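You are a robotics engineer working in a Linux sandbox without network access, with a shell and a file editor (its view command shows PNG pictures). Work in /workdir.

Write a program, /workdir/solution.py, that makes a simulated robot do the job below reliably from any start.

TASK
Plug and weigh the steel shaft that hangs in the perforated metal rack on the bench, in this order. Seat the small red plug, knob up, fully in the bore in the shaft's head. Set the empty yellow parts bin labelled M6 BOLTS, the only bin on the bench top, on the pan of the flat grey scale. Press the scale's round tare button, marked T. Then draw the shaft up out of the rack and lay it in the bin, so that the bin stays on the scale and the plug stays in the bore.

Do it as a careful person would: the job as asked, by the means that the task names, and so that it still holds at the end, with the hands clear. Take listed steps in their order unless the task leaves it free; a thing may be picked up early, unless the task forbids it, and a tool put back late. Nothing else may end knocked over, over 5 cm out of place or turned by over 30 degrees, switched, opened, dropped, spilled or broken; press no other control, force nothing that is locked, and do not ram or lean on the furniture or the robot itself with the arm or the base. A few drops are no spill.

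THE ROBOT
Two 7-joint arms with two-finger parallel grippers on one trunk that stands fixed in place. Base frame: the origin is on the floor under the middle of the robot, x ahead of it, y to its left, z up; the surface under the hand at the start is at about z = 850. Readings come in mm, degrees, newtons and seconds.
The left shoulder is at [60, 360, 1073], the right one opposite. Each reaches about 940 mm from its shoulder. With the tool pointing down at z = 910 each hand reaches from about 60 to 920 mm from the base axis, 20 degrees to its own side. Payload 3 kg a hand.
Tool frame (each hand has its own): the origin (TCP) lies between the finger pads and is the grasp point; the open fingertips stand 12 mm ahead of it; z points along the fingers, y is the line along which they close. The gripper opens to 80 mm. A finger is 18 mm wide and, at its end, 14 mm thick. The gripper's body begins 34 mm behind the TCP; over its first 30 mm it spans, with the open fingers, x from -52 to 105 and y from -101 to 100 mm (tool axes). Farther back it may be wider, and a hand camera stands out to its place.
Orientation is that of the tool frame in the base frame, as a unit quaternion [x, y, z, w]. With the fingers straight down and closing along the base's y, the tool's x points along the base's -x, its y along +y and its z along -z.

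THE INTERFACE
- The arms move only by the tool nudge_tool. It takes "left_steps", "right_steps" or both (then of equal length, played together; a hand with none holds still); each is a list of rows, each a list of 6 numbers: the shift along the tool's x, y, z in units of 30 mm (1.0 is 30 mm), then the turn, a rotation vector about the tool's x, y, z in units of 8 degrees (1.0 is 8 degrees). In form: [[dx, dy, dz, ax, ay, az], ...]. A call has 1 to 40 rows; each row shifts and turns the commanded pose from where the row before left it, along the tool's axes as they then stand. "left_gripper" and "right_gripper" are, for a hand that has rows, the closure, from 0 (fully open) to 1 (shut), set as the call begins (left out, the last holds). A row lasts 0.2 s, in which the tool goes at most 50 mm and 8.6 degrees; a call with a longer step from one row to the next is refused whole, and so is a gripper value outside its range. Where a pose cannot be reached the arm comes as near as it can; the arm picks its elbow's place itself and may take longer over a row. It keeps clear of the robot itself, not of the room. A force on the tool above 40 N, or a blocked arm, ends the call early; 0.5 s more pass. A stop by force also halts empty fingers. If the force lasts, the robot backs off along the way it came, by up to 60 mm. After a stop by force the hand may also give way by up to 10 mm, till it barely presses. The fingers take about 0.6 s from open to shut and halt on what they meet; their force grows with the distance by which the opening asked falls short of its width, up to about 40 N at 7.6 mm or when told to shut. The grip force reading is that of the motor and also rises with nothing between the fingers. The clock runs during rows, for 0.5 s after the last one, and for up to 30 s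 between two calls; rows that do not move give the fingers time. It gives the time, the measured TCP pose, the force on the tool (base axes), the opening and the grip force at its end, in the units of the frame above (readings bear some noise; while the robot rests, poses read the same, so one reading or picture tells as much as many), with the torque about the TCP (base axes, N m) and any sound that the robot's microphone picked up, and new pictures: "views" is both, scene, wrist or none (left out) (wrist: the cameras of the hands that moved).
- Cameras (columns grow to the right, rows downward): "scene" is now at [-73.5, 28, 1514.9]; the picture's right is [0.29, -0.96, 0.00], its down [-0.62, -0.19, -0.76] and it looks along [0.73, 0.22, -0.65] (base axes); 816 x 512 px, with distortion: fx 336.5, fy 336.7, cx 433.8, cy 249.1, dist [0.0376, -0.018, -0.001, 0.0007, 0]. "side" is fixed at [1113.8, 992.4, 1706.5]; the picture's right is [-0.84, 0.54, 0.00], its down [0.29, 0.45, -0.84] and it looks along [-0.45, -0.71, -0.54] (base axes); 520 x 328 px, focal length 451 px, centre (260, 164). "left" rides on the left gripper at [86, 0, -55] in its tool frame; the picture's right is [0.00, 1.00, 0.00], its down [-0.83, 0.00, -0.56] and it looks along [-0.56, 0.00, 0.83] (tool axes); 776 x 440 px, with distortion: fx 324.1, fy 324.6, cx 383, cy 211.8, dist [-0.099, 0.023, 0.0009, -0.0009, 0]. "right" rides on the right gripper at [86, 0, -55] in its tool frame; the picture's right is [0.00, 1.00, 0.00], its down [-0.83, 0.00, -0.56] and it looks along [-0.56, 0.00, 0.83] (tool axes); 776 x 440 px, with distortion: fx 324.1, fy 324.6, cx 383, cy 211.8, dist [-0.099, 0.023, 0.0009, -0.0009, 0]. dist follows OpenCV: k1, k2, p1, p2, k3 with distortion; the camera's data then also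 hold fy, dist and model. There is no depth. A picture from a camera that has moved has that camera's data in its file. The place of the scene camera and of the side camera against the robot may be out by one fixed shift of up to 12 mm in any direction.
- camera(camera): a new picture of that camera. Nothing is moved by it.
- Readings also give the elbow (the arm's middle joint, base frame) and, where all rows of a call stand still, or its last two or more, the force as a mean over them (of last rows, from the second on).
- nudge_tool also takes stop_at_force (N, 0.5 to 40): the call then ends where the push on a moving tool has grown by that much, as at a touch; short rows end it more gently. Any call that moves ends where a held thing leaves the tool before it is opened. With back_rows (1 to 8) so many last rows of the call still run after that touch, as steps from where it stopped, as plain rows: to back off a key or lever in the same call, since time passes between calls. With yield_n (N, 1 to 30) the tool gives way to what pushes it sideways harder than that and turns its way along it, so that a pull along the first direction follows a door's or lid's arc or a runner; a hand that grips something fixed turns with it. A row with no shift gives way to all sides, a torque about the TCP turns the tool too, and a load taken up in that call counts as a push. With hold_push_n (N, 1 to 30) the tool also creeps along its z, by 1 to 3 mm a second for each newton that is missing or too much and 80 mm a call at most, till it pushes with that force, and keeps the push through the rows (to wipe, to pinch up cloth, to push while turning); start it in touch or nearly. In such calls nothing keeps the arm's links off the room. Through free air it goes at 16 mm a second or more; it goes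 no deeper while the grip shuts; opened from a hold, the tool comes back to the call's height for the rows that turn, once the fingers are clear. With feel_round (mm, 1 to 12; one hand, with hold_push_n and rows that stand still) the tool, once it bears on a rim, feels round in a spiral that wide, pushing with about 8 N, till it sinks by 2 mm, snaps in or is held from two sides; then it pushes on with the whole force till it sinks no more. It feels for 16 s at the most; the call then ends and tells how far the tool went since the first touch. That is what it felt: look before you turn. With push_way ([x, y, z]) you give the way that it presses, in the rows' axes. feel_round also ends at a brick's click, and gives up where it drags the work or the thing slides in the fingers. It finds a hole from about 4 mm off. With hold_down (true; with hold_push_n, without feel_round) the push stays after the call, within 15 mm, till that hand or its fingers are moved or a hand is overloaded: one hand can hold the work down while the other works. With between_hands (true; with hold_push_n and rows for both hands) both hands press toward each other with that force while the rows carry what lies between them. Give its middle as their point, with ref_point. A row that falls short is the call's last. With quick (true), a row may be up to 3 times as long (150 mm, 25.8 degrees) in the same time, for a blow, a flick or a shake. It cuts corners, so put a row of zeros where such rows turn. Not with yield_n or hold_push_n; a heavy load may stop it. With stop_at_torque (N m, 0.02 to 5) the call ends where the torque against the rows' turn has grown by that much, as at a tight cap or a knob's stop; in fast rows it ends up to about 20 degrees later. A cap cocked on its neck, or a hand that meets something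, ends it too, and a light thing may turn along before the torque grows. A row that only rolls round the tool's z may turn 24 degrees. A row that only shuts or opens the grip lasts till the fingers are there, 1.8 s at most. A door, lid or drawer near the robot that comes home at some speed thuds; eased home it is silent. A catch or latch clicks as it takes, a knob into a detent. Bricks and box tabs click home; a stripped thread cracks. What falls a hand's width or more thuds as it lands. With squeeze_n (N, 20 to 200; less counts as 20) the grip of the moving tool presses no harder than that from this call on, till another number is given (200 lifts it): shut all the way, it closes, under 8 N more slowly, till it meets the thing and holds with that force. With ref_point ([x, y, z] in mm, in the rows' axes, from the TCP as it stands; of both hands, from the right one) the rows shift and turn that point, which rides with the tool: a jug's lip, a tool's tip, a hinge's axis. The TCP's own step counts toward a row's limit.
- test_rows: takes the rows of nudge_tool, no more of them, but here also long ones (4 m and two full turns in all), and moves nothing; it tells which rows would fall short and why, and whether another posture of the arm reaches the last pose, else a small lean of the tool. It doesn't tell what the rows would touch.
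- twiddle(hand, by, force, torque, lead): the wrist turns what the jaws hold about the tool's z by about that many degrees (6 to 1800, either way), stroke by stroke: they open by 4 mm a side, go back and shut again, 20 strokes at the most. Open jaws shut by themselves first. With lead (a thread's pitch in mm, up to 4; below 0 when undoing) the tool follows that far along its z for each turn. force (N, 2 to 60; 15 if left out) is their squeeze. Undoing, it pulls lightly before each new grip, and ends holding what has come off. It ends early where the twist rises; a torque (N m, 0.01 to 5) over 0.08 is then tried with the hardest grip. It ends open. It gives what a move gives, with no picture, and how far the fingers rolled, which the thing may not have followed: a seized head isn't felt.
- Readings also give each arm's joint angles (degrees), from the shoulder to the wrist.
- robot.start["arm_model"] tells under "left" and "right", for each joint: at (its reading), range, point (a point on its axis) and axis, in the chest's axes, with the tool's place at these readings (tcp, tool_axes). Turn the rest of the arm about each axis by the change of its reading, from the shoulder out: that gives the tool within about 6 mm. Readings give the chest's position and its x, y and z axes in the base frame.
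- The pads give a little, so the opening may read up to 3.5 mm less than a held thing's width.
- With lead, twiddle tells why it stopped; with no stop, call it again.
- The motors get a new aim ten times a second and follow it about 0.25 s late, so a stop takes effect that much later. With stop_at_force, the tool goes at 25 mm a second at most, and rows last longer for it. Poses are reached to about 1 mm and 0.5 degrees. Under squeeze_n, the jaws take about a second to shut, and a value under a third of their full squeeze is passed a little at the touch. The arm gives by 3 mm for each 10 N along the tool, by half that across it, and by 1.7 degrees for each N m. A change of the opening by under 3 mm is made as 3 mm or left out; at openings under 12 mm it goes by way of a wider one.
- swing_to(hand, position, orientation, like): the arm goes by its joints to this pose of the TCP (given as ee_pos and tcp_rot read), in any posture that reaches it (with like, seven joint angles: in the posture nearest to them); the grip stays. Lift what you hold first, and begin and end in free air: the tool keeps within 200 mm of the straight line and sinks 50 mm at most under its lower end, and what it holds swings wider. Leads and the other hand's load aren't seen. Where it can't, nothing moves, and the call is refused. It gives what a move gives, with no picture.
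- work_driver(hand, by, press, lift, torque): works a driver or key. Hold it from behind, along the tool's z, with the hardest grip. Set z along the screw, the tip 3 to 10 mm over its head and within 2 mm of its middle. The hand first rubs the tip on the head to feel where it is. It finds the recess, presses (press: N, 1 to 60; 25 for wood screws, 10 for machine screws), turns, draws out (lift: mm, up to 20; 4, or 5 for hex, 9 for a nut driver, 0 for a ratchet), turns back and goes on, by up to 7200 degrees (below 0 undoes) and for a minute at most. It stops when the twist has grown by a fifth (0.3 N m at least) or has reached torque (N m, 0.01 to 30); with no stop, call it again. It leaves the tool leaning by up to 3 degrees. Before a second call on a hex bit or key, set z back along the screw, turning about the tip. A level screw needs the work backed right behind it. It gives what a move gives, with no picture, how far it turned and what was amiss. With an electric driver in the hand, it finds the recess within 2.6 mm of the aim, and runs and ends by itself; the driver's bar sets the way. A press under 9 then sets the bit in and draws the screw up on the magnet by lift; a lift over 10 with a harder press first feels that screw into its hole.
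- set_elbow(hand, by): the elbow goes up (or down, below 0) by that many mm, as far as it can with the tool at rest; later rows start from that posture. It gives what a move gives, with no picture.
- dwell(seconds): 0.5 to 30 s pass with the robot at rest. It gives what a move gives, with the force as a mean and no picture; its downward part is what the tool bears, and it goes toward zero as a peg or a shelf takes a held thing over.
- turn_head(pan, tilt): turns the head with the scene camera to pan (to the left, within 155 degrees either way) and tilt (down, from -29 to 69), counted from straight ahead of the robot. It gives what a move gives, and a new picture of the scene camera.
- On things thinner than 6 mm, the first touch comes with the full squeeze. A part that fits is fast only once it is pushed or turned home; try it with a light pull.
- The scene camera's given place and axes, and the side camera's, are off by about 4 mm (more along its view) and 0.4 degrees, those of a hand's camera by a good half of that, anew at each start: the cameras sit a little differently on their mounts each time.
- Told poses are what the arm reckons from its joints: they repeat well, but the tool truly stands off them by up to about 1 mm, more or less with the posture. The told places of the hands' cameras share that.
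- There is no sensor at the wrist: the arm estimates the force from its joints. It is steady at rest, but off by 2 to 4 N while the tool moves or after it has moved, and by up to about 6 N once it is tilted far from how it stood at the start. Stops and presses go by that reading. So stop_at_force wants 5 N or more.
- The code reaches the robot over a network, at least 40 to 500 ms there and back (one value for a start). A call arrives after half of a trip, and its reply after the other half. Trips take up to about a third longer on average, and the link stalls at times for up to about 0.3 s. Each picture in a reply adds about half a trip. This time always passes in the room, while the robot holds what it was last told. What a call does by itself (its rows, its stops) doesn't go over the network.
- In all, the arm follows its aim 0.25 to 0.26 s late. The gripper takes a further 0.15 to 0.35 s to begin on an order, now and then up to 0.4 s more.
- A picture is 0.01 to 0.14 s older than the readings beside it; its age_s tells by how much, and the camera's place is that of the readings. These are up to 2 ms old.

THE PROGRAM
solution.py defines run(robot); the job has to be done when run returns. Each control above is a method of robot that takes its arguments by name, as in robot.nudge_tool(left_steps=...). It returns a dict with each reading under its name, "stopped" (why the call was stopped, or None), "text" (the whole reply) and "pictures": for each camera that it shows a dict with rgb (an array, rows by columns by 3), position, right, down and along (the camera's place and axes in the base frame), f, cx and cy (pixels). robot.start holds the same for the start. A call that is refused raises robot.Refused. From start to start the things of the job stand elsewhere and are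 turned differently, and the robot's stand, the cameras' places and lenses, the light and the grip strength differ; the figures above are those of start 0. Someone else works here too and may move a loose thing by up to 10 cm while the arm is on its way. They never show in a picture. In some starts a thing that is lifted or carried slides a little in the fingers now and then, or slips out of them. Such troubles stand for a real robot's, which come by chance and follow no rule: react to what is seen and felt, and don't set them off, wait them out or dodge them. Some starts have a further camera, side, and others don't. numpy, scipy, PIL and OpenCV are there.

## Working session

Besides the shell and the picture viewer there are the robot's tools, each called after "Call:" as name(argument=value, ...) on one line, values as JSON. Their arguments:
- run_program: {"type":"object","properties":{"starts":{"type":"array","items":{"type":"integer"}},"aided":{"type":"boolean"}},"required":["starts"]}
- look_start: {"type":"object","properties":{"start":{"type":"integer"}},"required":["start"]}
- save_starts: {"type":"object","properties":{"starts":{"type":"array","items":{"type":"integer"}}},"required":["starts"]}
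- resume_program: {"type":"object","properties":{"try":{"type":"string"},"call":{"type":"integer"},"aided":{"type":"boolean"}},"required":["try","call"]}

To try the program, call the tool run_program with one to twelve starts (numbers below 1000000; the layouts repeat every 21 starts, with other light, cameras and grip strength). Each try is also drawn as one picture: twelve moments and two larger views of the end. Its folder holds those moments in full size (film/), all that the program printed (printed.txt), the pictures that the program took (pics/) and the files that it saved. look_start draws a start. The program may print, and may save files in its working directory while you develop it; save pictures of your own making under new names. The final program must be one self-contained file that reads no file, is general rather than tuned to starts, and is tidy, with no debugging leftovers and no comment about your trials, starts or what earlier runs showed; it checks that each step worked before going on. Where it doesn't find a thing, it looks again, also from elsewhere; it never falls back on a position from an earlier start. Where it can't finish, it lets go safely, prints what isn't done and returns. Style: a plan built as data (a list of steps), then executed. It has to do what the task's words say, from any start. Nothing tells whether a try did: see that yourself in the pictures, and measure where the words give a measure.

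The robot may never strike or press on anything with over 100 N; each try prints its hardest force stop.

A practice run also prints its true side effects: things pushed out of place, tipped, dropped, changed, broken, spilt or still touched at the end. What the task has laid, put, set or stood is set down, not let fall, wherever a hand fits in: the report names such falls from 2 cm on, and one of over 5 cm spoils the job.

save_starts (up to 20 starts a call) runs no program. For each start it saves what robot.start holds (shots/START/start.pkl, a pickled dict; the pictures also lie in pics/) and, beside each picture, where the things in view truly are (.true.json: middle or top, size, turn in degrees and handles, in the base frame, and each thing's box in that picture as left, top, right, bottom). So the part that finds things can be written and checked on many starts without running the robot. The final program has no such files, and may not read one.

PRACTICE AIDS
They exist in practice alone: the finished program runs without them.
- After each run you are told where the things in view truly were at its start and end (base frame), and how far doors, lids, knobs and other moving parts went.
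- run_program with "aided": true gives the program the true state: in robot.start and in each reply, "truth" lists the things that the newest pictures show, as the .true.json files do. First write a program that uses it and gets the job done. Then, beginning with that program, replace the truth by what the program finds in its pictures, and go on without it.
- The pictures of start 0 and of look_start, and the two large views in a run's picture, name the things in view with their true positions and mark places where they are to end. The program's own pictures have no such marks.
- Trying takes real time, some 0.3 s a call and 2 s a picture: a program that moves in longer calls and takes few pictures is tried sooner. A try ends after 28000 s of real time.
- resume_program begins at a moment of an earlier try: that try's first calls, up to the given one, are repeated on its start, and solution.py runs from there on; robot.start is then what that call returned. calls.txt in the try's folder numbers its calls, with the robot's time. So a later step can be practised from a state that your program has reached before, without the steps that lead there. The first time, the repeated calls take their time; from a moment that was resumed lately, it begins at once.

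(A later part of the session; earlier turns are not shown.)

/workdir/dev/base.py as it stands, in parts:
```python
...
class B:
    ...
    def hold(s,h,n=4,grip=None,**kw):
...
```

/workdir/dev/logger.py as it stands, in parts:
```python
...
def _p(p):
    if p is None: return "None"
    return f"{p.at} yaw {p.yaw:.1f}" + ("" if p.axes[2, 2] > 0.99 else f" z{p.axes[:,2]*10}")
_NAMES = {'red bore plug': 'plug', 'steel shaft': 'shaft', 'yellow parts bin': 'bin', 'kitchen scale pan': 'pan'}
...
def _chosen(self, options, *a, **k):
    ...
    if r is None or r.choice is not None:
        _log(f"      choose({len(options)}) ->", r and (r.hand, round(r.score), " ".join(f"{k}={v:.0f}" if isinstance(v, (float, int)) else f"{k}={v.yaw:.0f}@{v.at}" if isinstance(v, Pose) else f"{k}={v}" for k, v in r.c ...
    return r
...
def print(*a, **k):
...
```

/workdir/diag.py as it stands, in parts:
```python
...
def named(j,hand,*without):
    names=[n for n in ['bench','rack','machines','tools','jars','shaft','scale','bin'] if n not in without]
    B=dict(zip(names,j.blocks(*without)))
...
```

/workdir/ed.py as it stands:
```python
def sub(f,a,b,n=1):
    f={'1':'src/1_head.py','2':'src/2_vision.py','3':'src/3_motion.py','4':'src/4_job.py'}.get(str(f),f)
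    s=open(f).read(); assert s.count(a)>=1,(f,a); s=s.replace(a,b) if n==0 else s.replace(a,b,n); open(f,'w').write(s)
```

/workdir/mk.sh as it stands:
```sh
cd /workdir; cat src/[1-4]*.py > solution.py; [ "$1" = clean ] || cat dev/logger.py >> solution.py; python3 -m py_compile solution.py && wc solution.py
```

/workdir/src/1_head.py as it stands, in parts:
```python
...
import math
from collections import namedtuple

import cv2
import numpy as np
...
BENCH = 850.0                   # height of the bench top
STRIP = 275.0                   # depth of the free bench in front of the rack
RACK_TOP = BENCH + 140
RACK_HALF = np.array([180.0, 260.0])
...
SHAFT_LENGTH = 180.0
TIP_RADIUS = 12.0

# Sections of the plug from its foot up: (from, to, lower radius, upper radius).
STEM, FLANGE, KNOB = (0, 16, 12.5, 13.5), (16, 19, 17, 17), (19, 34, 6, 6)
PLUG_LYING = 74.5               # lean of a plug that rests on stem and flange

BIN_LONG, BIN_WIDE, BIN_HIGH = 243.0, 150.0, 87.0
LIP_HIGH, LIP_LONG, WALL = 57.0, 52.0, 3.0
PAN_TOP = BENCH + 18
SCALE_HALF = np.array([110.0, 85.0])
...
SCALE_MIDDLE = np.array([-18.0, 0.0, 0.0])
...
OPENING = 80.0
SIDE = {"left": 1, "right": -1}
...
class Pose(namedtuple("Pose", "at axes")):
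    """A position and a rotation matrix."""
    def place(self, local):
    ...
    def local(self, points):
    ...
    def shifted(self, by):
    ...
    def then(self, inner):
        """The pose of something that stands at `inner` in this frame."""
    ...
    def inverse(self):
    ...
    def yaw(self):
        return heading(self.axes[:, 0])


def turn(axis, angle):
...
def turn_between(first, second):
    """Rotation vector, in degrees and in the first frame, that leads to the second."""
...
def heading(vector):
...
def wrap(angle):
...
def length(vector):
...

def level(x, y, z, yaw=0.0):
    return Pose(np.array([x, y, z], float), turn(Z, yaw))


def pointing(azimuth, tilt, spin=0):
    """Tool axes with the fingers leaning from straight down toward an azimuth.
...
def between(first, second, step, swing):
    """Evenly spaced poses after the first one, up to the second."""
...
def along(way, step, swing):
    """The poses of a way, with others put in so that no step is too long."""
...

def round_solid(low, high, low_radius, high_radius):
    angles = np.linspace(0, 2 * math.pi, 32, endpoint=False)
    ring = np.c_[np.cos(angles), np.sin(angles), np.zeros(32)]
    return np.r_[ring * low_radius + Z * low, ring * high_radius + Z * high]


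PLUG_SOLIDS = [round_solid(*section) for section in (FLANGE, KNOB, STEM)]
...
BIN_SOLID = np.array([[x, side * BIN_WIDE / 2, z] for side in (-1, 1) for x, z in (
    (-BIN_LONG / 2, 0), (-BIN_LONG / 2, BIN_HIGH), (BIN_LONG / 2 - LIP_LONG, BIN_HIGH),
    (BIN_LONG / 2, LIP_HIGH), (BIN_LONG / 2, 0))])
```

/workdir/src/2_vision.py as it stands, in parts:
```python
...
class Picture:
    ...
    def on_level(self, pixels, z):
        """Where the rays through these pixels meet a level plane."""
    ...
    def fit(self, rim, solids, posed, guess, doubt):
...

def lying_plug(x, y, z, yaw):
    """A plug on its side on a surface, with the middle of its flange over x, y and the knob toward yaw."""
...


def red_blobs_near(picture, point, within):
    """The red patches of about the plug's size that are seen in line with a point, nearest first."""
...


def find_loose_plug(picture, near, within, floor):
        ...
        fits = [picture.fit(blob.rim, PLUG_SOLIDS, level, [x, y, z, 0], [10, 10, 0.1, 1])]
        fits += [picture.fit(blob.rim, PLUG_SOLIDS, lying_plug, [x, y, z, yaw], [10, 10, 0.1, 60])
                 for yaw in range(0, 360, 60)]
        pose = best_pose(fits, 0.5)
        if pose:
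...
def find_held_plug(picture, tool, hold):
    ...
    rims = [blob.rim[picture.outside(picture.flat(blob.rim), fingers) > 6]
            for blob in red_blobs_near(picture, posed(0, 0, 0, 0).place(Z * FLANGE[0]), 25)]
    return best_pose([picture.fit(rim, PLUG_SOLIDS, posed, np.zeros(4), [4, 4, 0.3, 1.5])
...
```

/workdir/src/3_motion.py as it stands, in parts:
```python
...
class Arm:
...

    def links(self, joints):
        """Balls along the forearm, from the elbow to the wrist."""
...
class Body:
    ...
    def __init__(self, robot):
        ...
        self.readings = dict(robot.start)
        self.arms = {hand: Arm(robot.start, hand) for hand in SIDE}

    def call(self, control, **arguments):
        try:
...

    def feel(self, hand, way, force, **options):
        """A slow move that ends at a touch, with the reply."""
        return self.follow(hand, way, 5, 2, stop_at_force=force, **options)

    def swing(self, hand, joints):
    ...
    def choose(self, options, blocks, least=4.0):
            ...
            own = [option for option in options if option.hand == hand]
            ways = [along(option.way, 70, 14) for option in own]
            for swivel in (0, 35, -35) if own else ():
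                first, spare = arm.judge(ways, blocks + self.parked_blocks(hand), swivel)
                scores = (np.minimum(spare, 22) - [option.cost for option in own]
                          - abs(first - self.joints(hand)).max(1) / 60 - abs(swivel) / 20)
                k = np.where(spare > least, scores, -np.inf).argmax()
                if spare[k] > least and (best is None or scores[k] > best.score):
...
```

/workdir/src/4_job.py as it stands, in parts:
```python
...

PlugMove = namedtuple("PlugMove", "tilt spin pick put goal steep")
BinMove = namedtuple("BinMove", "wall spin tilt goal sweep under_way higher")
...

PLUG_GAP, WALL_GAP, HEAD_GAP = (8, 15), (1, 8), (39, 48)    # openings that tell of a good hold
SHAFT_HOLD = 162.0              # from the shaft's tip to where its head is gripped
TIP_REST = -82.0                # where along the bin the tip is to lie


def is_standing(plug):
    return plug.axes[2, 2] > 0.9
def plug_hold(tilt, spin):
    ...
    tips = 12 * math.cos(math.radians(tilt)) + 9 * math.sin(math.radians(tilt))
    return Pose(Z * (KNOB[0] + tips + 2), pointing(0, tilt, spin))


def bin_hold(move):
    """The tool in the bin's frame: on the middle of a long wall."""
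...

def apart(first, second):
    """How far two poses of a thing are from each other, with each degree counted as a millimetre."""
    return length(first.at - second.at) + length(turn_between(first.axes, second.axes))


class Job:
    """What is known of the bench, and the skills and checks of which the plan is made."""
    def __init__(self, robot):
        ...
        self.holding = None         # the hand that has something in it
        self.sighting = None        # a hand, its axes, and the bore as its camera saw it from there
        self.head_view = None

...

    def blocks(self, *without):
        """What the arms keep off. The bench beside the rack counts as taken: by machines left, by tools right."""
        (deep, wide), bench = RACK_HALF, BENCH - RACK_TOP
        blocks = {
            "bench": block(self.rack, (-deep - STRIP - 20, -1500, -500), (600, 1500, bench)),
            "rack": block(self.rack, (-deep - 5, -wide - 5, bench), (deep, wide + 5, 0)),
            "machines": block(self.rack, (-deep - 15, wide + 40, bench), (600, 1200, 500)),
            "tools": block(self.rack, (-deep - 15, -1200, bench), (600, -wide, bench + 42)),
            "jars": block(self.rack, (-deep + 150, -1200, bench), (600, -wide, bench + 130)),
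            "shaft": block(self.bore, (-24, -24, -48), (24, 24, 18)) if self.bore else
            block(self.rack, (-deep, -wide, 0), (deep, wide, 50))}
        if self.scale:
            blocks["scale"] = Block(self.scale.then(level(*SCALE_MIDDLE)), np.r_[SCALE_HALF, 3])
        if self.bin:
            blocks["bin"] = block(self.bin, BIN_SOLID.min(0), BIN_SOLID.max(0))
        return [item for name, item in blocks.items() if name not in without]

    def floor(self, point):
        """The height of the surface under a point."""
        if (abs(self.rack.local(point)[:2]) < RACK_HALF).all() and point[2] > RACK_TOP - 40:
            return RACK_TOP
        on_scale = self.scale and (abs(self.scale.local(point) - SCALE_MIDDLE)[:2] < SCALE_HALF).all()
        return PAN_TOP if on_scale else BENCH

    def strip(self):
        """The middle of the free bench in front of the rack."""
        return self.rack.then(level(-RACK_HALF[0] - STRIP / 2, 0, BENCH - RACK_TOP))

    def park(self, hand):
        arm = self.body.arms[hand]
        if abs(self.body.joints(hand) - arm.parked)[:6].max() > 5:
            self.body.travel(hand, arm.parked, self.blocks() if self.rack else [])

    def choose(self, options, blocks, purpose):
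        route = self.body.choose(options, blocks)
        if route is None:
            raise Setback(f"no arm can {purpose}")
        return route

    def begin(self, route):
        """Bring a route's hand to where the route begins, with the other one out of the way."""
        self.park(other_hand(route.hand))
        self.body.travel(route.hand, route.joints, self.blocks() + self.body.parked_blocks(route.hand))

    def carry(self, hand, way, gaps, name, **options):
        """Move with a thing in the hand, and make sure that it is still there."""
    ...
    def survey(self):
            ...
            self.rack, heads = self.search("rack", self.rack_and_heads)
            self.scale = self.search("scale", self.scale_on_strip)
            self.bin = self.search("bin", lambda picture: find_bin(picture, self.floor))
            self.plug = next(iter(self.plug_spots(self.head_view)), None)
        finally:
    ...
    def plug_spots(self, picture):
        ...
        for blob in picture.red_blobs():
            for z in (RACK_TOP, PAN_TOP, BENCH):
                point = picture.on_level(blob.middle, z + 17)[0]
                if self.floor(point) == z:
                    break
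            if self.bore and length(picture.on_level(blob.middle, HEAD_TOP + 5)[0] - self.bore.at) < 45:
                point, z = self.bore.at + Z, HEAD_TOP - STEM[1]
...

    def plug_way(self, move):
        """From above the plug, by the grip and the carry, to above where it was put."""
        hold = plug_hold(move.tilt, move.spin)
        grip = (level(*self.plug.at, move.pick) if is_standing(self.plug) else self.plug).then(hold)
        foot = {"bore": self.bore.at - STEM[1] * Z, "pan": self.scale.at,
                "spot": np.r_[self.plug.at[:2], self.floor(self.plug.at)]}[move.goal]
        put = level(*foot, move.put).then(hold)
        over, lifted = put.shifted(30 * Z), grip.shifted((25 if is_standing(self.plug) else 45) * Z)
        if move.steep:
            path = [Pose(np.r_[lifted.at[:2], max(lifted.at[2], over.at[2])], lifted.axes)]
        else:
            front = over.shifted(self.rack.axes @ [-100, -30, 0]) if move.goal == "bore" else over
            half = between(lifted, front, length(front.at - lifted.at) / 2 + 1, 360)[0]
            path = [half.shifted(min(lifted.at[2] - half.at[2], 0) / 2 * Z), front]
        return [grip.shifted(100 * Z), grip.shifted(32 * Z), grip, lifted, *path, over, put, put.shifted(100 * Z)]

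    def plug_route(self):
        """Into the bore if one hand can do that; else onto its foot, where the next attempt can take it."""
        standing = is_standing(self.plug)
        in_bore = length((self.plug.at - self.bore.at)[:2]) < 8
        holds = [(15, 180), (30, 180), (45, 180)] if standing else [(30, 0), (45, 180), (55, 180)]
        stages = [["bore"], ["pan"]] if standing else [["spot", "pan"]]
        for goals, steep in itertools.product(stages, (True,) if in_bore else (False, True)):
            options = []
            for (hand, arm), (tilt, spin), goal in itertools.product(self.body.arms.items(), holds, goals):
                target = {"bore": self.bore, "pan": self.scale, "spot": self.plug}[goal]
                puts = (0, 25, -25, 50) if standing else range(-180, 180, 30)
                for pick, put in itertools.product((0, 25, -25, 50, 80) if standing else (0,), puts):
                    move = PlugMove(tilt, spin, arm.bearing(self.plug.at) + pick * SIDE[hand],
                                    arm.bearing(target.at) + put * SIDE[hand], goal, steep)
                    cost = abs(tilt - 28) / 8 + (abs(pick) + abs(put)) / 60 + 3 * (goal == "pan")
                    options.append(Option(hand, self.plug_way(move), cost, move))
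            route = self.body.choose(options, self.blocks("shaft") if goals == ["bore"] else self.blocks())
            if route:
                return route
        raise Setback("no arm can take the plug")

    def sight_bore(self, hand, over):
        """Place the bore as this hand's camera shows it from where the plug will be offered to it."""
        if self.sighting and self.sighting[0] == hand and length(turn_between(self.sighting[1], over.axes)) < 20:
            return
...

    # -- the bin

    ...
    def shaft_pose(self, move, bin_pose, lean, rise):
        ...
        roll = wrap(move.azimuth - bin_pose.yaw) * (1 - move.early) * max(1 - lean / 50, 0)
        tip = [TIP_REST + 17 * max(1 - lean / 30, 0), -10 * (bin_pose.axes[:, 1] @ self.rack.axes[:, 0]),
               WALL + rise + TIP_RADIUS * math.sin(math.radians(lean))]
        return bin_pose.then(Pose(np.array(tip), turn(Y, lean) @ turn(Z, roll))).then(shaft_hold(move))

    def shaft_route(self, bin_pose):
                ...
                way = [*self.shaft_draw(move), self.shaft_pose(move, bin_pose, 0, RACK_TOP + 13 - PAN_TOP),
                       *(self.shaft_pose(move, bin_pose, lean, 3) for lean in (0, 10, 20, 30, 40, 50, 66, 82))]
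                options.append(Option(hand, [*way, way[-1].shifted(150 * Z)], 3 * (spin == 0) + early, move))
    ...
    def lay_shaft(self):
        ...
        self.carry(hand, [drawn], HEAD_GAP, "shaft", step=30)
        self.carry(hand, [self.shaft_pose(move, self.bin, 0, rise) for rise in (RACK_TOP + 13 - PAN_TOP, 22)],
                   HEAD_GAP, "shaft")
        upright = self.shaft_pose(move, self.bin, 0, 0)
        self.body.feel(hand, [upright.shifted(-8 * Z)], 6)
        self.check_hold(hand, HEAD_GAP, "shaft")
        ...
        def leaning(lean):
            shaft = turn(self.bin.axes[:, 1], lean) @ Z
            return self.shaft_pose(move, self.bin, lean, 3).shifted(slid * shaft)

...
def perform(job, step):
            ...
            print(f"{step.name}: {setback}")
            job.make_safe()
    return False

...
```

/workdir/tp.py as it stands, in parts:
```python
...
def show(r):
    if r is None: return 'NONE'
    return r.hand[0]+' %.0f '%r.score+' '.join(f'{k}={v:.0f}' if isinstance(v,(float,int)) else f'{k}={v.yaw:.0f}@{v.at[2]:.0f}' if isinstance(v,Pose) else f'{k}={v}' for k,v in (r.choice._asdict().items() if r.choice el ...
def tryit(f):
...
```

View /workdir/v/a.png

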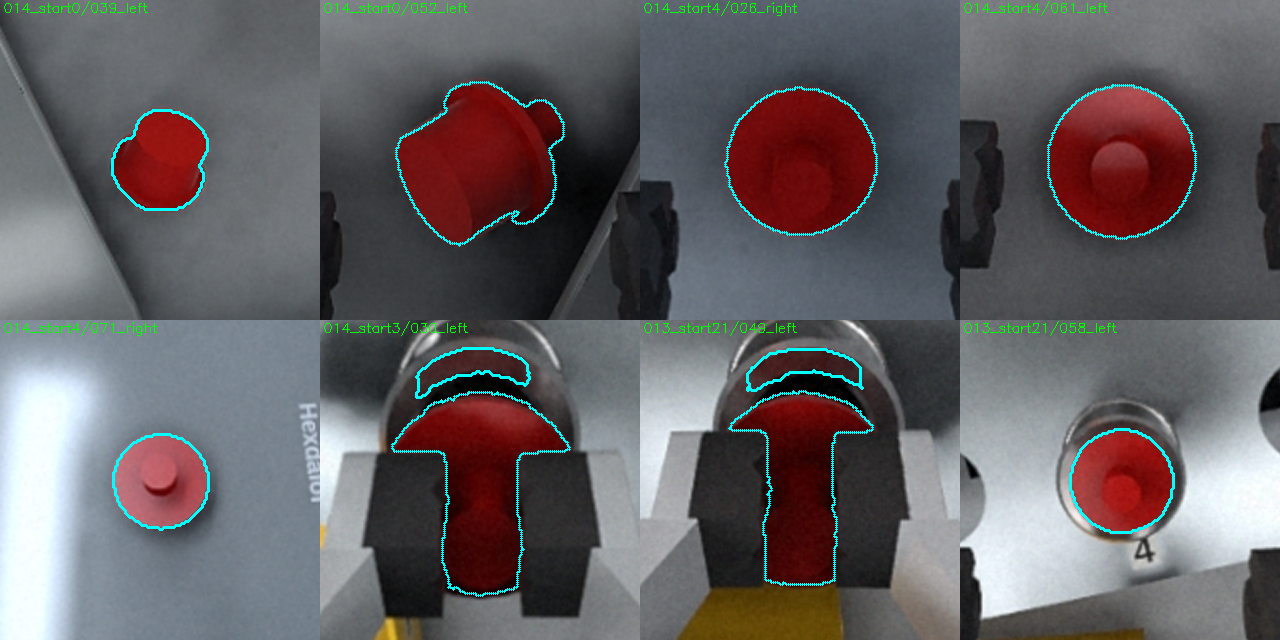

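```bash
cd /workdir && python3 - <<'E'
from ed import sub
import re
sub(1,'''# Sections of the plug from its foot up: (from, to, lower radius, upper radius).
STEM, FLANGE, KNOB = (0, 16, 12.5, 13.5), (16, 19, 17, 17), (19, 34, 6, 6)
PLUG_LYING = 74.5               # lean of a plug that rests on stem and flange
''','''# Sections of the plug from its foot up: (from, to, radius).
STEM, FLANGE, KNOB = (0, 16.5, 13), (16.5, 19.5, 17), (19.5, 34, 6.2)
PLUG_WAIST = 18.0               # the middle of the flange
ON_STEM, ON_KNOB = 76.0, 126.5  # how far a plug leans when it lies on its side
''')
sub(1,'TIP_RADIUS = 12.0','TIP_RADIUS = 8.5')
sub(1,'def round_solid(low, high, low_radius, high_radius):','def round_solid(low, high, radius):')
sub(1,'np.r_[ring * low_radius + Z * low, ring * high_radius + Z * high]','np.r_[ring * radius + Z * low, ring * radius + Z * high]')
sub(1,'''        return heading(self.axes[:, 0])
''','''        return heading(self.axes[:, 1]) - 90

    @property
    def lean(self):
        return math.degrees(math.acos(np.clip(self.axes[2, 2], -1, 1)))
''')
sub(1,'return heading(self.axes[:, 1]) - 90','return wrap(heading(self.axes[:, 1]) - 90)')
sub(1,'''def level(x''','''def apart(first, second):
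    """How far two poses are from each other, with each degree counted as a millimetre."""
    return length(first.at - second.at) + length(turn_between(first.axes, second.axes))


def level(x''')
s=open('src/2_vision.py').read()
a=s.index('def lying_plug'); b=s.index('def red_blobs_near')
s=s[:a]+'''def resting_plug(x, y, z, yaw, lean):
    """A plug on a surface, with the middle of its flange over x, y and its knob leaning toward yaw."""
    axes = turn(Z, yaw) @ turn(Y, lean)
    lowest = min((solid @ axes[2]).min() for solid in PLUG_SOLIDS)
    return Pose(np.r_[[x, y] - PLUG_WAIST * axes[:2, 2], z - lowest], axes)


'''+s[b:]
open('src/2_vision.py','w').write(s)
sub(2,'''        fits += [picture.fit(blob.rim, PLUG_SOLIDS, lying_plug, [x, y, z, yaw], [10, 10, 0.1, 60])
                 for yaw in range(0, 360, 60)]
''','''        fits += [picture.fit(blob.rim, PLUG_SOLIDS, partial(resting_plug, lean=lean), [x, y, z, yaw], [10, 10, 0.1, 60])
                 for lean in (ON_STEM, ON_KNOB) for yaw in range(0, 360, 60)]
''')
sub(1,'from collections import namedtuple\n','from collections import namedtuple\nfrom functools import partial\n')
sub(2,'posed(0, 0, 0, 0).place(Z * FLANGE[0])','posed(0, 0, 0, 0).place(Z * PLUG_WAIST)')

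# failed routes
sub(3,'''        self.arms = {hand: Arm(robot.start, hand) for hand in SIDE}
''','''        self.arms = {hand: Arm(robot.start, hand) for hand in SIDE}
        self.shunned = []           # routes that led to a setback
''')
sub(3,'''            ways = [along(option.way, 70, 14) for option in own]
''','''            ways = [along(option.way, 70, 14) for option in own]
            costs = [option.cost + 6 * sum(route.hand == hand and apart(route.way[0], option.way[0]) < 12
                                           for route in self.shunned) for option in own]
''')
sub(3,'''                scores = (np.minimum(spare, 22) - [option.cost for option in own]
                          - abs(first - self.joints(hand)).max(1) / 60 - abs(swivel) / 20)
''','''                scores = np.minimum(spare, 22) - costs - abs(first - self.joints(hand)).max(1) / 60 - abs(swivel) / 20
''')
s=open('src/4_job.py').read()
a=s.index('def apart('); b=s.index('class Job:')
s=s[:a]+s[b:]
a=s.index('def is_standing'); b=s.index('def bin_hold')
s=s[:a]+'''def knob_hold(tilt):
    """The tool in the plug's frame: on the knob, the fingertips just clear of the flange."""
    tips = 12 * math.cos(math.radians(tilt)) + 9 * math.sin(math.radians(tilt))
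    return Pose(Z * (KNOB[0] + tips + 1.5), pointing(0, tilt, 180))


def flange_hold(lean, aside, tilt, spin):
    """The tool in the frame of a lying plug: across its flange, the fingertips clear of what it lies on."""
    axes = turn(Y, -lean) @ pointing(aside, tilt, spin)
    return Pose(Z * PLUG_WAIST - 6 * axes[:, 2], axes)


'''+s[b:]
s=s.replace('PlugMove = namedtuple("PlugMove", "tilt spin pick put goal steep")','PlugMove = namedtuple("PlugMove", "hold pick goal put lean steep")')
s=s.replace('PLUG_GAP, WALL_GAP, HEAD_GAP = (8, 15), (1, 8), (39, 48)    # openings that tell of a good hold','# Openings that tell of a good hold.\nKNOB_GAP, FLANGE_GAP, WALL_GAP, HEAD_GAP = (8, 15), (8, 45), (1, 8), (39, 48)')
s=s.replace('SHAFT_HOLD = 162.0 ','SHAFT_HOLD = 164.0 ').replace('TIP_REST = -82.0','TIP_REST = -85.0')
a=s.index('    def plug_way(self, move):'); b=s.index('    # -- the bin')
s=s[:a]+'''    def plug_way(self, move):
        """From above the plug, by the grip and the carry, to above where it was put."""
        standing = self.plug.lean < 20
        grip = (level(*self.plug.at, move.pick) if standing else self.plug).then(move.hold)
        waist = self.plug.place(PLUG_WAIST * Z)
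        spot = {"bore": self.bore.at - STEM[1] * Z, "pan": self.scale.at, "spot": np.r_[waist[:2], self.floor(waist)]}
        put = resting_plug(*spot[move.goal], move.put, move.lean).then(move.hold)
        over, lifted = put.shifted(30 * Z), grip.shifted(30 * Z)
        if move.steep:
            height = max(lifted.at[2], over.at[2]) + (0 if move.goal == "bore" else 70)
            path = [Pose(np.r_[end.at[:2], height], end.axes) for end in (lifted, over)]
        else:
            front = over.shifted(self.rack.axes @ [-95, -60, 0]) if move.goal == "bore" else over
            half = between(lifted, front, length(front.at - lifted.at) / 2 + 1, 360)[0]
            path = [half.shifted(min(lifted.at[2] - half.at[2], 0) / 2 * Z), front]
        return [grip.shifted(100 * Z), grip.shifted(34 * Z), grip, lifted, *path, over, put, put.shifted(100 * Z)]

    def upright_moves(self, hand, goal, steep):
        """The ways to take a standing plug by its knob, with their costs."""
        start, end = (self.body.arms[hand].bearing(pose.at) for pose in (self.plug, self.bore if goal == "bore" else self.scale))
        for tilt, pick, put in itertools.product((0, 15, 30, 45), (0, 25, -25, 50, -50, 80, -80), (0, 25, -25, 50)):
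            yield (PlugMove(knob_hold(tilt), start + pick * SIDE[hand], goal, end + put * SIDE[hand], 0, steep),
                   abs(tilt - 28) / 8 + (abs(pick) + abs(put)) / 60)

    def righting_moves(self, _hand, goal, steep):
        """The ways to turn a lying plug onto its foot or, from its knob, onto its side."""
        leans = (0, 22) if self.plug.lean < 100 else (ON_STEM,)
        for lean, tilt, spin, twist in itertools.product(leans, range(0, -56, -11), (0, 180), range(-180, 180, 45)):
            yield (PlugMove(flange_hold(self.plug.lean, 0, tilt, spin), 0, goal, self.plug.yaw + twist, lean, steep),
                   lean / 8 + abs(twist) / 60)

    def fetching_moves(self, hand, goal, steep):
        """The ways to bring a lying plug out into the open, gripped as it comes."""
        for aside, tilt, twist in itertools.product(range(-180, 180, 30), (0, 20, 40), range(-180, 180, 60)):
            yield (PlugMove(flange_hold(self.plug.lean, aside, tilt, 180), 0, goal, self.plug.yaw + twist, self.plug.lean, steep),
                   5 * abs(math.sin(math.radians(2 * aside))) + abs(twist) / 60)

    def plug_route(self):
        """Into the bore if one hand can do that; else to where the next attempt can take it better."""
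        if self.plug.lean < 20:
            stages = [(self.upright_moves, "bore"), (self.upright_moves, "pan")]
        else:
            stages = [(self.righting_moves, "spot"), (self.righting_moves, "pan"), (self.fetching_moves, "pan")]
        for (moves, goal), steep in itertools.product(stages, (False, True)):
            options = [Option(hand, self.plug_way(move), cost, move) for hand in SIDE for move, cost in moves(hand, goal, steep)]
            route = self.body.choose(options, self.blocks("shaft") if goal == "bore" else self.blocks())
            if route:
                return route
        raise Setback("no arm can take the plug")

    def sight_bore(self, route):
        """Place the bore as the hand's camera shows it from where the plug will be offered to it."""
        hand, over = route.hand, route.way[-3]
        self.begin(Route(hand, route.way[::-1], None, self.body.arms[hand].after(route.joints, route.way), 0))
        self.body.move(hand, [over], gap=OPENING)
        self.bore = find_bore(self.body.picture(hand), self.bore.at, 30) or self.bore
        self.rise(hand, 70)

    def take_plug(self, route, gaps):
        """Grip the plug where a last look shows it, and give the way from there on."""
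        hand, move, planned = route.hand, route.choice, self.plug

        def hover(plug):
            self.plug = plug
            return self.plug_way(move)[1]

        self.begin(route)
        self.body.move(hand, [hover(planned)], gap=gaps[1] + 28)
        self.plug, still = self.settle(hand, planned, self.plug_in, hover)
        if not still:
            raise Setback("the plug is not where it was")
        _, _, grip, *way = self.plug_way(move)
        self.body.move(hand, [grip.shifted(26 * Z)], within=1.2)
        if self.body.feel(hand, [grip], 8)["stopped"]:
            raise Setback("the fingers met something on their way down to the plug")
        self.body.grip(hand, 0)
        self.check_hold(hand, gaps, "plug")
        return way

    def seat_plug(self):
        self.view_plug()
        route = self.plug_route()
        hand, move = route.hand, route.choice
        gaps = KNOB_GAP if self.plug.lean < 20 else FLANGE_GAP
        if move.goal == "bore":
            self.sight_bore(route)
        *path, put, above = self.take_plug(route, gaps)
        try:
            self.carry(hand, path, gaps, "plug")
            if move.goal == "bore":
                self.insert_plug(hand, move.hold)
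            else:
                self.body.feel(hand, [put.shifted(-4 * Z)], 5)
            self.check_hold(hand, gaps, "plug")
        except Setback:
            self.plug = None
            raise
        self.plug = self.body.pose(hand).then(move.hold.inverse())
        self.release(hand, gaps[1] + 20)
        self.rise(hand, 30)
        self.body.move(hand, [above])

    def insert_plug(self, hand, hold):
        """From above the bore: line the plug's foot up as it is seen in the fingers, feel for the bore, push it home."""
        for aside in ((0, 0), (1.3, 0), (-1.3, 0), (0, 1.3), (0, -1.3), (2.6, 0), (-2.6, 0)):
            tool = self.body.pose(hand)
            held = find_held_plug(self.body.picture(hand), tool, hold) or tool.then(hold.inverse())
            rim = tool.shifted(self.bore.at - held.at + turn(Z, held.yaw)[:, :2] @ aside)
            self.carry(hand, [rim.shifted(5 * Z)], KNOB_GAP, "plug", within=0.7)
            self.body.feel(hand, [rim.shifted(-9 * Z)], 5, step=2)
            self.check_hold(hand, KNOB_GAP, "plug")
            if self.body.pose(hand).at[2] < rim.at[2] - 6:
                self.body.feel(hand, [self.body.pose(hand).shifted(-22 * Z)], 25)
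                if self.body.pose(hand).at[2] < rim.at[2] - STEM[1] + 5:
                    return
            self.rise(hand, rim.at[2] + 13 - self.body.pose(hand).at[2])
        self.carry(hand, [rim.shifted(15 * Z + (self.scale.at - self.bore.at) * [1, 1, 0])], KNOB_GAP, "plug")
        raise Setback("the plug did not enter the bore")

    def plug_is_seated(self):
        if length((self.plug.at - self.bore.at)[:2]) > 8:
            return False
        seen = find_seated_plug(self.body.picture(self.route.hand), self.bore.at)
        return seen is not None and length((seen.at - self.bore.at)[:2]) < 4

'''+s[b:]
open('src/4_job.py','w').write(s)
sub(4,'''        self.sighting = None        # a hand, its axes, and the bore as its camera saw it from there
''','''        self.route = None           # the last one that was begun
''')
sub(4,'''        self.park(other_hand(route.hand))
''','''        self.route = route
        self.park(other_hand(route.hand))
''')
sub(4,'''            job.make_safe()
''','''            job.shun_route()
            job.make_safe()
''')
sub(4,'''    def carry(self''','''    def shun_route(self):
        """Have the next attempt go about it in another way, if there is one."""
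        if self.route:
            self.body.shunned.append(self.route)

    def carry(self''')
sub(4,'''            self.scale = self.search("scale", self.scale_on_strip)
        raise''','''            self.shun_route()
            self.scale = self.search("scale", self.scale_on_strip)
        raise''')
sub(4,'''            self.bin = self.search("bin", lambda picture: find_bin(picture, self.floor))
        raise''','''            self.shun_route()
            self.bin = self.search("bin", lambda picture: find_bin(picture, self.floor))
        raise''')
sub(3,'''    def feel(self, hand, way, force, **options):
        """A slow move that ends at a touch, with the reply."""
        return self.follow(hand, way, 5, 2, stop_at_force=force, **options)
''','''    def feel(self, hand, way, force, step=5):
        """A slow move that ends at a touch, with the reply."""
        return self.follow(hand, way, step, 2, stop_at_force=force)
''')
sub(3,'''    def links(self''','''    def after(self, joints, way):
        """The posture at the end of a way that begins in this one."""
        for pose in along(way, 70, 14):
            joints = self.solve(joints[None], pose.at[None], pose.axes[None], 4)[0][0]
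        return joints

    def links(self''')
sub(4,'''        tip = [TIP_REST + 17 * max(1 - lean / 30, 0), -10 * (bin_pose.axes[:, 1] @ self.rack.axes[:, 0]),
               WALL + rise + TIP_RADIUS * math.sin(math.radians(lean))]
        return bin_pose.then(Pose(np.array(tip), turn(Y, lean) @ turn(Z, roll))).then(shaft_hold(move))
''','''        edge = np.array([TIP_REST + min(rise, 20), -10 * (bin_pose.axes[:, 1] @ self.rack.axes[:, 0]), WALL + rise])
        tip = Pose(edge, turn(Y, lean)).then(level(-TIP_RADIUS, 0, 0, roll))
        return bin_pose.then(tip).then(shaft_hold(move))
''')
sub(4,'self.shaft_pose(move, bin_pose, lean, 3) for','self.shaft_pose(move, bin_pose, lean, 0) for')
sub(4,'return self.shaft_pose(move, self.bin, lean, 3).shifted(slid * shaft)','return self.shaft_pose(move, self.bin, lean, 0).shifted(slid * shaft + 3 * Z)')
sub(4,'''self.body.feel(hand, [upright.shifted(-8 * Z)], 6)''','''self.carry(hand, [upright.shifted(12 * Z)], HEAD_GAP, "shaft")
        self.body.feel(hand, [upright.shifted(-8 * Z)], 6)''')
sub(4,'for rise in (RACK_TOP + 13 - PAN_TOP, 22)]','for rise in (RACK_TOP + 13 - PAN_TOP, 30)]')
sub('dev/logger.py','''f"{k}={v.yaw:.0f}@{v.at}" if isinstance(v, Pose)''','''f"{k}={v.yaw:.0f}/{v.lean:.0f}@{v.at}" if isinstance(v, Pose)''')
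sub('dev/logger.py','''("" if p.axes[2, 2] > 0.99 else f" z{p.axes[:,2]*10}")''','''("" if p.lean < 0.3 else f" lean {p.lean:.1f}")''')
sub('tp.py',"{k}={v.yaw:.0f}@{v.at[2]:.0f}","{k}={v.yaw:.0f}/{v.lean:.0f}@{v.at[2]:.0f}")
E
cat > tp2.py <<'E'
from tp import *
rng=np.random.default_rng(int(sys.argv[1]))
for n in range(int(sys.argv[2])):
    i=int(rng.integers(21)); j=job(i)
    while True:
        xy=j.bore.at[:2]+[rng.uniform(-300,-70),rng.uniform(-400,50)]
        if (abs(j.bin.local(np.r_[xy,850])[:2])>[140,95]).any(): break
    j.plug=resting_plug(*xy,j.floor(np.r_[xy,850]),rng.uniform(-180,180),rng.choice([0,ON_STEM,ON_KNOB])); s=f'{i} {xy-j.bore.at[:2]} yaw {j.plug.yaw:.0f} lean {j.plug.lean:.0f}: '
    for k in range(5):
        t=time.time(); r=tryit(j.plug_route)
        if r is None: s+='NONE'; break
        m=r.choice; s+=f'{r.hand[0]}{r.score:.0f} {m.goal}/{m.lean:.0f}{"S"*m.steep} {time.time()-t:.1f}s | '
        if m.goal=='bore': break
        j.plug=r.way[-2].then(m.hold.inverse())
        if j.plug.lean<30: j.plug=level(*j.plug.at[:2],j.floor(j.plug.at))
    print(s)
E
python3 tp2.py 0 30
```

```text
17 [-237.9 -381.6] yaw -174 lean 76: l3 spot/22 0.6s | l19 bore/0 0.7s | 
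3 [ -90.1 -127. ] yaw 83 lean 126: NONE
13 [-84.9 -32.9] yaw -179 lean 76: NONE
8 [-292.3  -71.7] yaw -117 lean 126: l13 pan/126 2.9s | r-1 spot/76 0.8s | l-1 spot/22 0.8s | l18 bore/0 0.8s | 
1 [-175.5 -265.1] yaw -28 lean 126: r10 spot/76 0.5s | r16 spot/22 0.9s | r9 bore/0 0.6s | 
8 [-271.4  -98.2] yaw 53 lean 0: l19 bore/0 0.6s | 
5 [-74.4 -91.5] yaw 54 lean 76: NONE
17 [-210.5 -339.2] yaw 80 lean 126: l-8 spot/76 0.7s | l1 spot/22 0.7s | l19 bore/0 0.8s | 
17 [-228.6 -181.4] yaw 140 lean 76: l17 spot/22 1.4s | l19 bore/0 0.9s | 
1 [-217.7 -142.8] yaw -64 lean 126: r0 spot/76 0.5s | r20 pan/76 3.8s | r9 spot/22 0.8s | r5 bore/0 0.5s | 
15 [-222.3 -223.8] yaw 140 lean 76: r6 spot/22 0.7s | r5 bore/0 0.6s | 
5 [-156.7 -362.2] yaw 120 lean 0: l18 bore/0 0.8s | 
8 [-286.5 -248.7] yaw -126 lean 126: r10 spot/76 0.9s | r18 spot/0 1.4s | l19 bore/0 0.8s | 
18 [-116.8 -296.2] yaw -161 lean 76: l9 spot/22 1.3s | r19 bore/0 0.7s | 
11 [-254.3 -359.2] yaw 29 lean 76: r9 spot/22 0.7s | r19 bore/0 0.5s | 
18 [-145.4 -310.2] yaw 159 lean 0: r19 bore/0 0.8s | 
1 [-275.7 -116.9] yaw 154 lean 76: r4 pan/76 2.5s | r4 spot/22 0.7s | r5 bore/0 0.6s | 
8 [ -80.4 -175. ] yaw -27 lean 76: NONE
19 [-71.1  27. ] yaw -14 lean 76: NONE
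17 [-185.6 -161.8] yaw 103 lean 126: l9 spot/76 0.8s | l15 spot/22 1.3s | l19 bore/0 0.9s | 
1 [-131.1  -80. ] yaw 156 lean 76: r0 pan/22S 2.9s | r5 bore/0 0.5s | 
3 [ -77.4 -393.4] yaw 131 lean 0: l18 bore/0 0.8s | 
1 [ -79.8 -333.1] yaw 170 lean 126: r-6 spot/76 0.4s | r12 pan/76 3.5s | r2 spot/22 0.9s | r5 bore/0 0.6s | 
7 [-110.9 -184. ] yaw -96 lean 126: NONE
18 [ -87.6 -280.2] yaw 14 lean 126: l-3 spot/76 0.5s | l4 spot/22 0.8s | r19 bore/0 0.7s | 
13 [ -85.9 -381.8] yaw 84 lean 76: r5 pan/22 2.2s | r19 bore/0 0.8s | 
3 [-293.5  -76.4] yaw -174 lean 76: r16 spot/0 1.4s | l13 bore/0 0.8s | 
1 [-182.1   18.1] yaw -156 lean 126: l-0 spot/76 0.6s | r1 spot/22 0.9s | l15 bore/0 0.7s | 
10 [-284.7 -245.1] yaw -25 lean 126: r11 spot/76 1.0s | r17 spot/22 1.5s | l19 bore/0 0.9s | 
18 [-170.7 -283.5] yaw -93 lean 126: r10 spot/76 0.8s | r15 spot/22 1.3s | r19 bore/0 0.9s | 
```

```bash
cd /workdir && python3 mont.py v/a.png 2 1.0 runs/014_start0/pics/039_left.png runs/014_start0/pics/052_left.png runs/013_start21/pics/063_left.png runs/013_start21/pics/103_right.png
```

```text
(no output)
```

View /workdir/v/a.png

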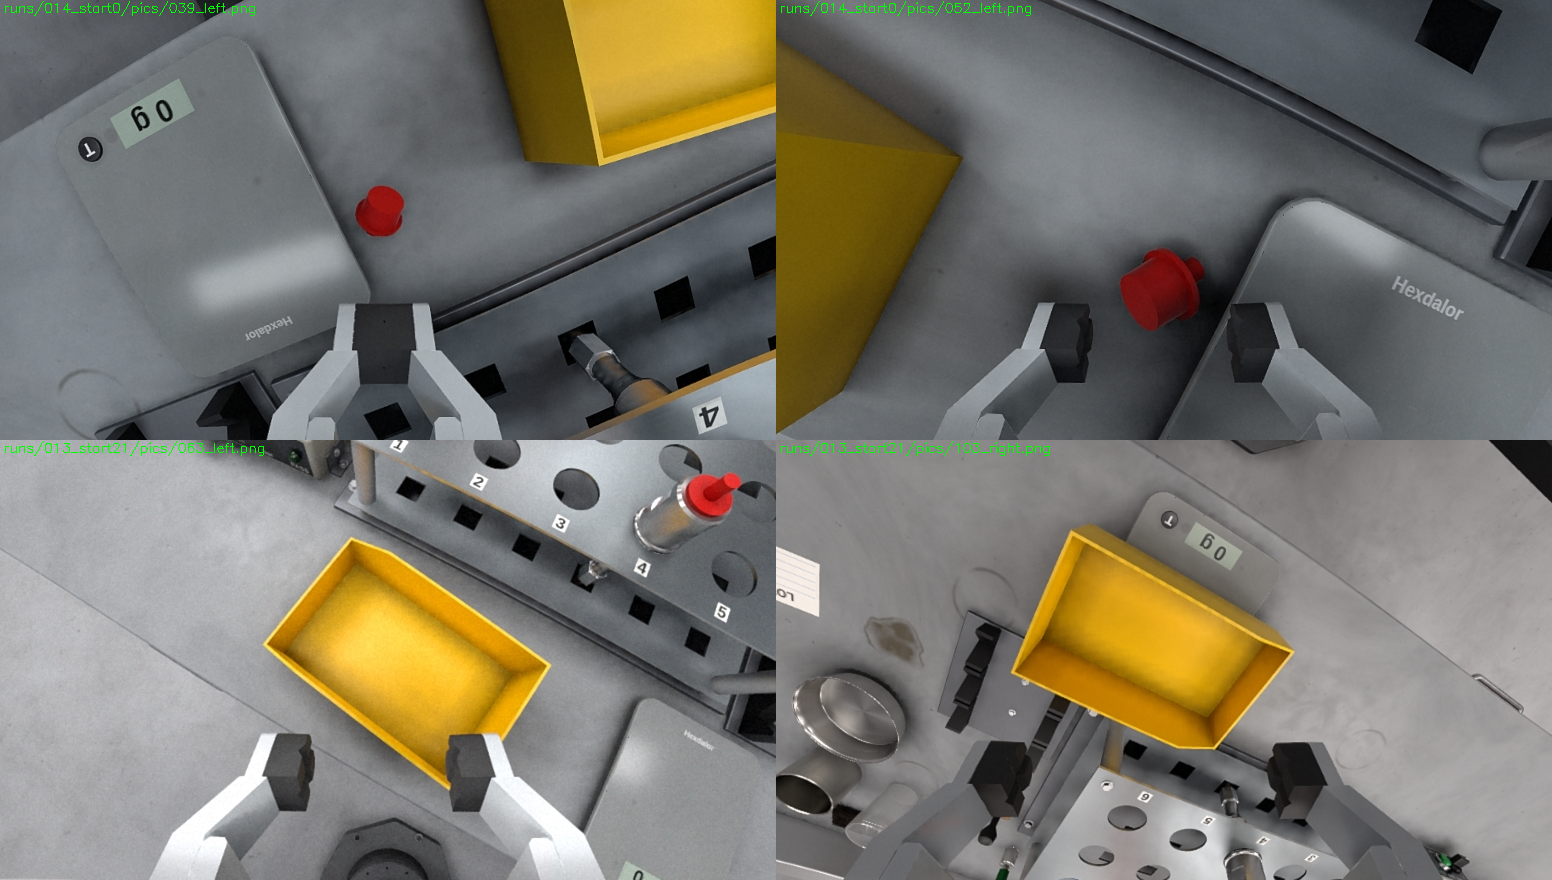

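```bash
cd /workdir && python3 - <<'E'
from ed import sub
sub(4,'''def knob_hold(tilt):''','''def knob_hold(tilt, spin):''')
sub(4,'pointing(0, tilt, 180))\n\n\ndef flange','pointing(0, tilt, spin))\n\n\ndef flange')
sub(4,'''        for tilt, pick, put in itertools.product((0, 15, 30, 45), (0, 25, -25, 50, -50, 80, -80), (0, 25, -25, 50)):
            yield (PlugMove(knob_hold(tilt), start''','''        holds = [(15, 180), (30, 180), (45, 180)] + ([] if goal == "bore" else [(0, 180), (10, 0), (25, 0)])
        for (tilt, spin), pick, put in itertools.product(holds, (0, 25, -25, 50, -50, 80, -80), (0, 25, -25, 50)):
            yield (PlugMove(knob_hold(tilt, spin), start''')
s=open('src/4_job.py').read()
a=s.index('    def righting_moves'); b=s.index('    def sight_bore')
s=s[:a]+'''    def righting_moves(self, _hand, goal, steep):
        """The ways to turn a lying plug onto its foot or, from its knob, onto its stem with the knob this way."""
        leans = (0, 22) if self.plug.lean < 100 else (ON_STEM,)
        for lean, tilt, spin, twist in itertools.product(leans, range(11, -56, -11), (0, 180), range(-180, 180, 45)):
            put = self.plug.yaw + twist
            yield (PlugMove(flange_hold(self.plug.lean, 0, tilt, spin), 0, goal, put, lean, steep),
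                   abs(twist) / 60 + (abs(wrap(put - 180)) / 20 if lean == ON_STEM else lean / 8))

    def fetching_moves(self, _hand, goal, steep):
        """The ways to bring a lying plug into the open with its knob this way, gripped as it comes."""
        for aside, (tilt, spin), put in itertools.product(range(-180, 180, 30), ((0, 180), (35, 180), (22, 0)), range(0, 360, 45)):
            yield (PlugMove(flange_hold(self.plug.lean, aside, tilt, spin), 0, goal, put, self.plug.lean, steep),
                   5 * abs(math.sin(math.radians(2 * aside))) + abs(put - 180) / 20)

    def plug_route(self):
        """Into the bore if one hand can do that; else to where the next attempt can take it better."""
        if self.plug.lean < 20:
            stages = [(self.upright_moves, "bore"), (self.upright_moves, "pan")]
        else:
            stages = [(self.righting_moves, "spot"), (self.righting_moves, "pan"), (self.fetching_moves, "pan")]
        blocks = self.blocks("bin", "shaft") + self.bin_walls() if self.in_bin(self.plug.at) else self.blocks("shaft")
        for (moves, goal), steep in itertools.product(stages, (False, True)):
            options = [Option(hand, self.plug_way(move), cost, move) for hand in SIDE for move, cost in moves(hand, goal, steep)]
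            route = self.body.choose([option for option in options if self.plug_has_room(option)], blocks)
            if route:
                return route
        raise Setback("no arm can take the plug")

    def plug_has_room(self, option):
        """The open fingertips land on nothing higher than the plug's floor, and a low carry keeps off the bin."""
        grip, path = option.way[2], np.array([pose.at for pose in option.way[3:-2]])
        tips = grip.place([[x, y, 12] for x in (-11, 11) for y in (-44, -25, 25, 44)])
        trail = np.linspace(path[:-1], path[1:], 8).reshape(-1, 3) - 18 * Z
        return (all(self.floor(tip) < tip[2] for tip in tips)
                and (option.choice.steep or room_to([self.bin_block()], trail, 26) > 0))

'''+s[b:]
a=s.index('    def blocks('); b=s.index('    def strip(')
s=s[:a]+'''    def blocks(self, *without):
        """What the arms keep off. The bench beside the rack counts as taken: by machines left, by tools right."""
        (deep, wide), bench = RACK_HALF, BENCH - RACK_TOP
        blocks = {
            "bench": block(self.rack, (-deep - STRIP - 20, -1500, -500), (600, 1500, bench)),
            "plate": block(self.rack, (-deep - 5, -wide - 5, -12), (deep, wide + 5, 0)),
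            "base": block(self.rack, (-deep - 8, -wide - 5, bench), (deep, wide + 5, bench + 35)),
            "posts": block(self.rack, (-deep + 8, -wide - 5, bench), (deep, wide + 5, 0)),
            "machines": block(self.rack, (-deep - 15, wide + 40, bench), (600, 1200, 500)),
            "tools": block(self.rack, (-deep - 15, -1200, bench), (600, -wide, bench + 42)),
            "jars": block(self.rack, (-deep + 150, -1200, bench), (600, -wide, bench + 130)),
            "shaft": block(self.bore, (-24, -24, -48), (24, 24, 18)) if self.bore else
            block(self.rack, (-deep, -wide, 0), (deep, wide, 50)),
            "scale": self.scale and Block(self.scale.then(level(*SCALE_MIDDLE)), np.r_[SCALE_HALF, 3]),
            "bin": self.bin and self.bin_block()}
        return [item for name, item in blocks.items() if item and name not in without]

    def bin_block(self):
        return block(self.bin, BIN_SOLID.min(0), BIN_SOLID.max(0))

    def bin_walls(self):
        x, y = BIN_LONG / 2, BIN_WIDE / 2
        return [block(self.bin, *corners) for corners in (
            [(-x, -y, 0), (WALL - x, y, BIN_HIGH)], [(x - WALL, -y, 0), (x, y, LIP_HIGH)],
            [(-x, -y, 0), (x - 20, WALL - y, BIN_HIGH)], [(-x, y - WALL, 0), (x - 20, y, BIN_HIGH)])]

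    def in_bin(self, point):
        return bool(self.bin) and (abs(self.bin.local(point)[:2]) < [BIN_LONG / 2, BIN_WIDE / 2]).all()

    def ground(self, point):
        """The height of the scale or the bench under a point."""
        on_scale = self.scale and (abs(self.scale.local(point) - SCALE_MIDDLE)[:2] < SCALE_HALF).all()
        return PAN_TOP if on_scale else BENCH

    def floor(self, point):
        """The height of whatever a small thing would rest on under a point."""
        if (abs(self.rack.local(point)[:2]) < RACK_HALF).all() and point[2] > RACK_TOP - 40:
            return RACK_TOP
        return self.bin.at[2] + WALL if self.in_bin(point) else self.ground(point)

'''+s[b:]
s=s.replace('find_bin(picture, self.floor)','find_bin(picture, self.ground)')
s=s.replace('''            for z in (RACK_TOP, PAN_TOP, BENCH):
                point = picture.on_level(blob.middle, z + 17)[0]
                if self.floor(point) == z:
                    break
''','''            z = RACK_TOP
            for _ in range(3):
                point = picture.on_level(blob.middle, z + 17)[0]
                z = self.floor(point)
''')
open('src/4_job.py','w').write(s)
sub('diag.py',"['bench','rack',","['bench','plate','base','posts',")
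E
python3 tp2.py 0 30
```

```text
17 [-237.9 -381.6] yaw -174 lean 76: l3 spot/22 0.9s | l19 bore/0 0.6s | 
3 [ -90.1 -127. ] yaw 83 lean 126: NONE
13 [-84.9 -32.9] yaw -179 lean 76: NONE
8 [-292.3  -71.7] yaw -117 lean 126: r6 pan/126 3.5s | r7 spot/76 0.9s | r8 spot/22 1.4s | l18 bore/0 0.7s | 
1 [-175.5 -265.1] yaw -28 lean 126: r14 spot/76 0.7s | r16 spot/22 1.1s | r6 bore/0 0.5s | 
8 [-271.4  -98.2] yaw 53 lean 0: l19 bore/0S 0.6s | 
5 [-74.4 -91.5] yaw 54 lean 76: NONE
17 [-210.5 -339.2] yaw 80 lean 126: r0 spot/76 0.7s | l17 pan/76 1.7s | l15 spot/22 1.5s | l19 bore/0 0.7s | 
17 [-228.6 -181.4] yaw 140 lean 76: l17 spot/22 1.7s | l19 bore/0 0.8s | 
1 [-217.7 -142.8] yaw -64 lean 126: r9 spot/76 0.6s | r3 spot/22 0.8s | l5 bore/0 0.5s | 
15 [-222.3 -223.8] yaw 140 lean 76: r6 spot/22 0.8s | r5 bore/0 0.5s | 
5 [-156.7 -362.2] yaw 120 lean 0: l18 bore/0 0.7s | 
8 [-286.5 -248.7] yaw -126 lean 126: r19 spot/76 1.0s | l19 spot/0 1.8s | l19 bore/0 0.7s | 
18 [-116.8 -296.2] yaw -161 lean 76: l9 spot/22 1.5s | r19 bore/0 0.7s | 
11 [-254.3 -359.2] yaw 29 lean 76: r9 spot/22 0.9s | r19 bore/0 0.5s | 
18 [-145.4 -310.2] yaw 159 lean 0: r19 bore/0 0.8s | 
1 [-275.7 -116.9] yaw 154 lean 76: r1 pan/76 0.9s | r4 spot/22 1.0s | r5 bore/0 0.5s | 
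8 [ -80.4 -175. ] yaw -27 lean 76: NONE
19 [-71.1  27. ] yaw -14 lean 76: NONE
17 [-185.6 -161.8] yaw 103 lean 126: l16 spot/76 0.9s | l15 spot/22 1.7s | l19 bore/0 0.8s | 
1 [-131.1  -80. ] yaw 156 lean 76: r-1 pan/22 2.3s | r5 bore/0 0.5s | 
3 [ -77.4 -393.4] yaw 131 lean 0: l18 bore/0 0.7s | 
1 [ -79.8 -333.1] yaw 170 lean 126: r-5 spot/76 0.5s | r10 pan/76 4.1s | r11 spot/22 1.0s | r6 bore/0 0.5s | 
7 [-110.9 -184. ] yaw -96 lean 126: NONE
18 [ -87.6 -280.2] yaw 14 lean 126: l-1 spot/76 0.7s | l4 spot/22 1.0s | r19 bore/0 0.7s | 
13 [ -85.9 -381.8] yaw 84 lean 76: r5 pan/22 2.6s | r19 bore/0 0.7s | 
3 [-293.5  -76.4] yaw -174 lean 76: r16 spot/0 1.6s | l13 bore/0 0.8s | 
1 [-182.1   18.1] yaw -156 lean 126: l2 spot/76 0.7s | r-2 spot/22 1.0s | l14 bore/0 0.6s | 
10 [-284.7 -245.1] yaw -25 lean 126: r17 spot/76 1.1s | l18 spot/0 1.8s | l19 bore/0 0.8s | 
18 [-170.7 -283.5] yaw -93 lean 126: r14 spot/76 0.9s | r16 spot/22 1.7s | r19 bore/0 0.8s | 
```

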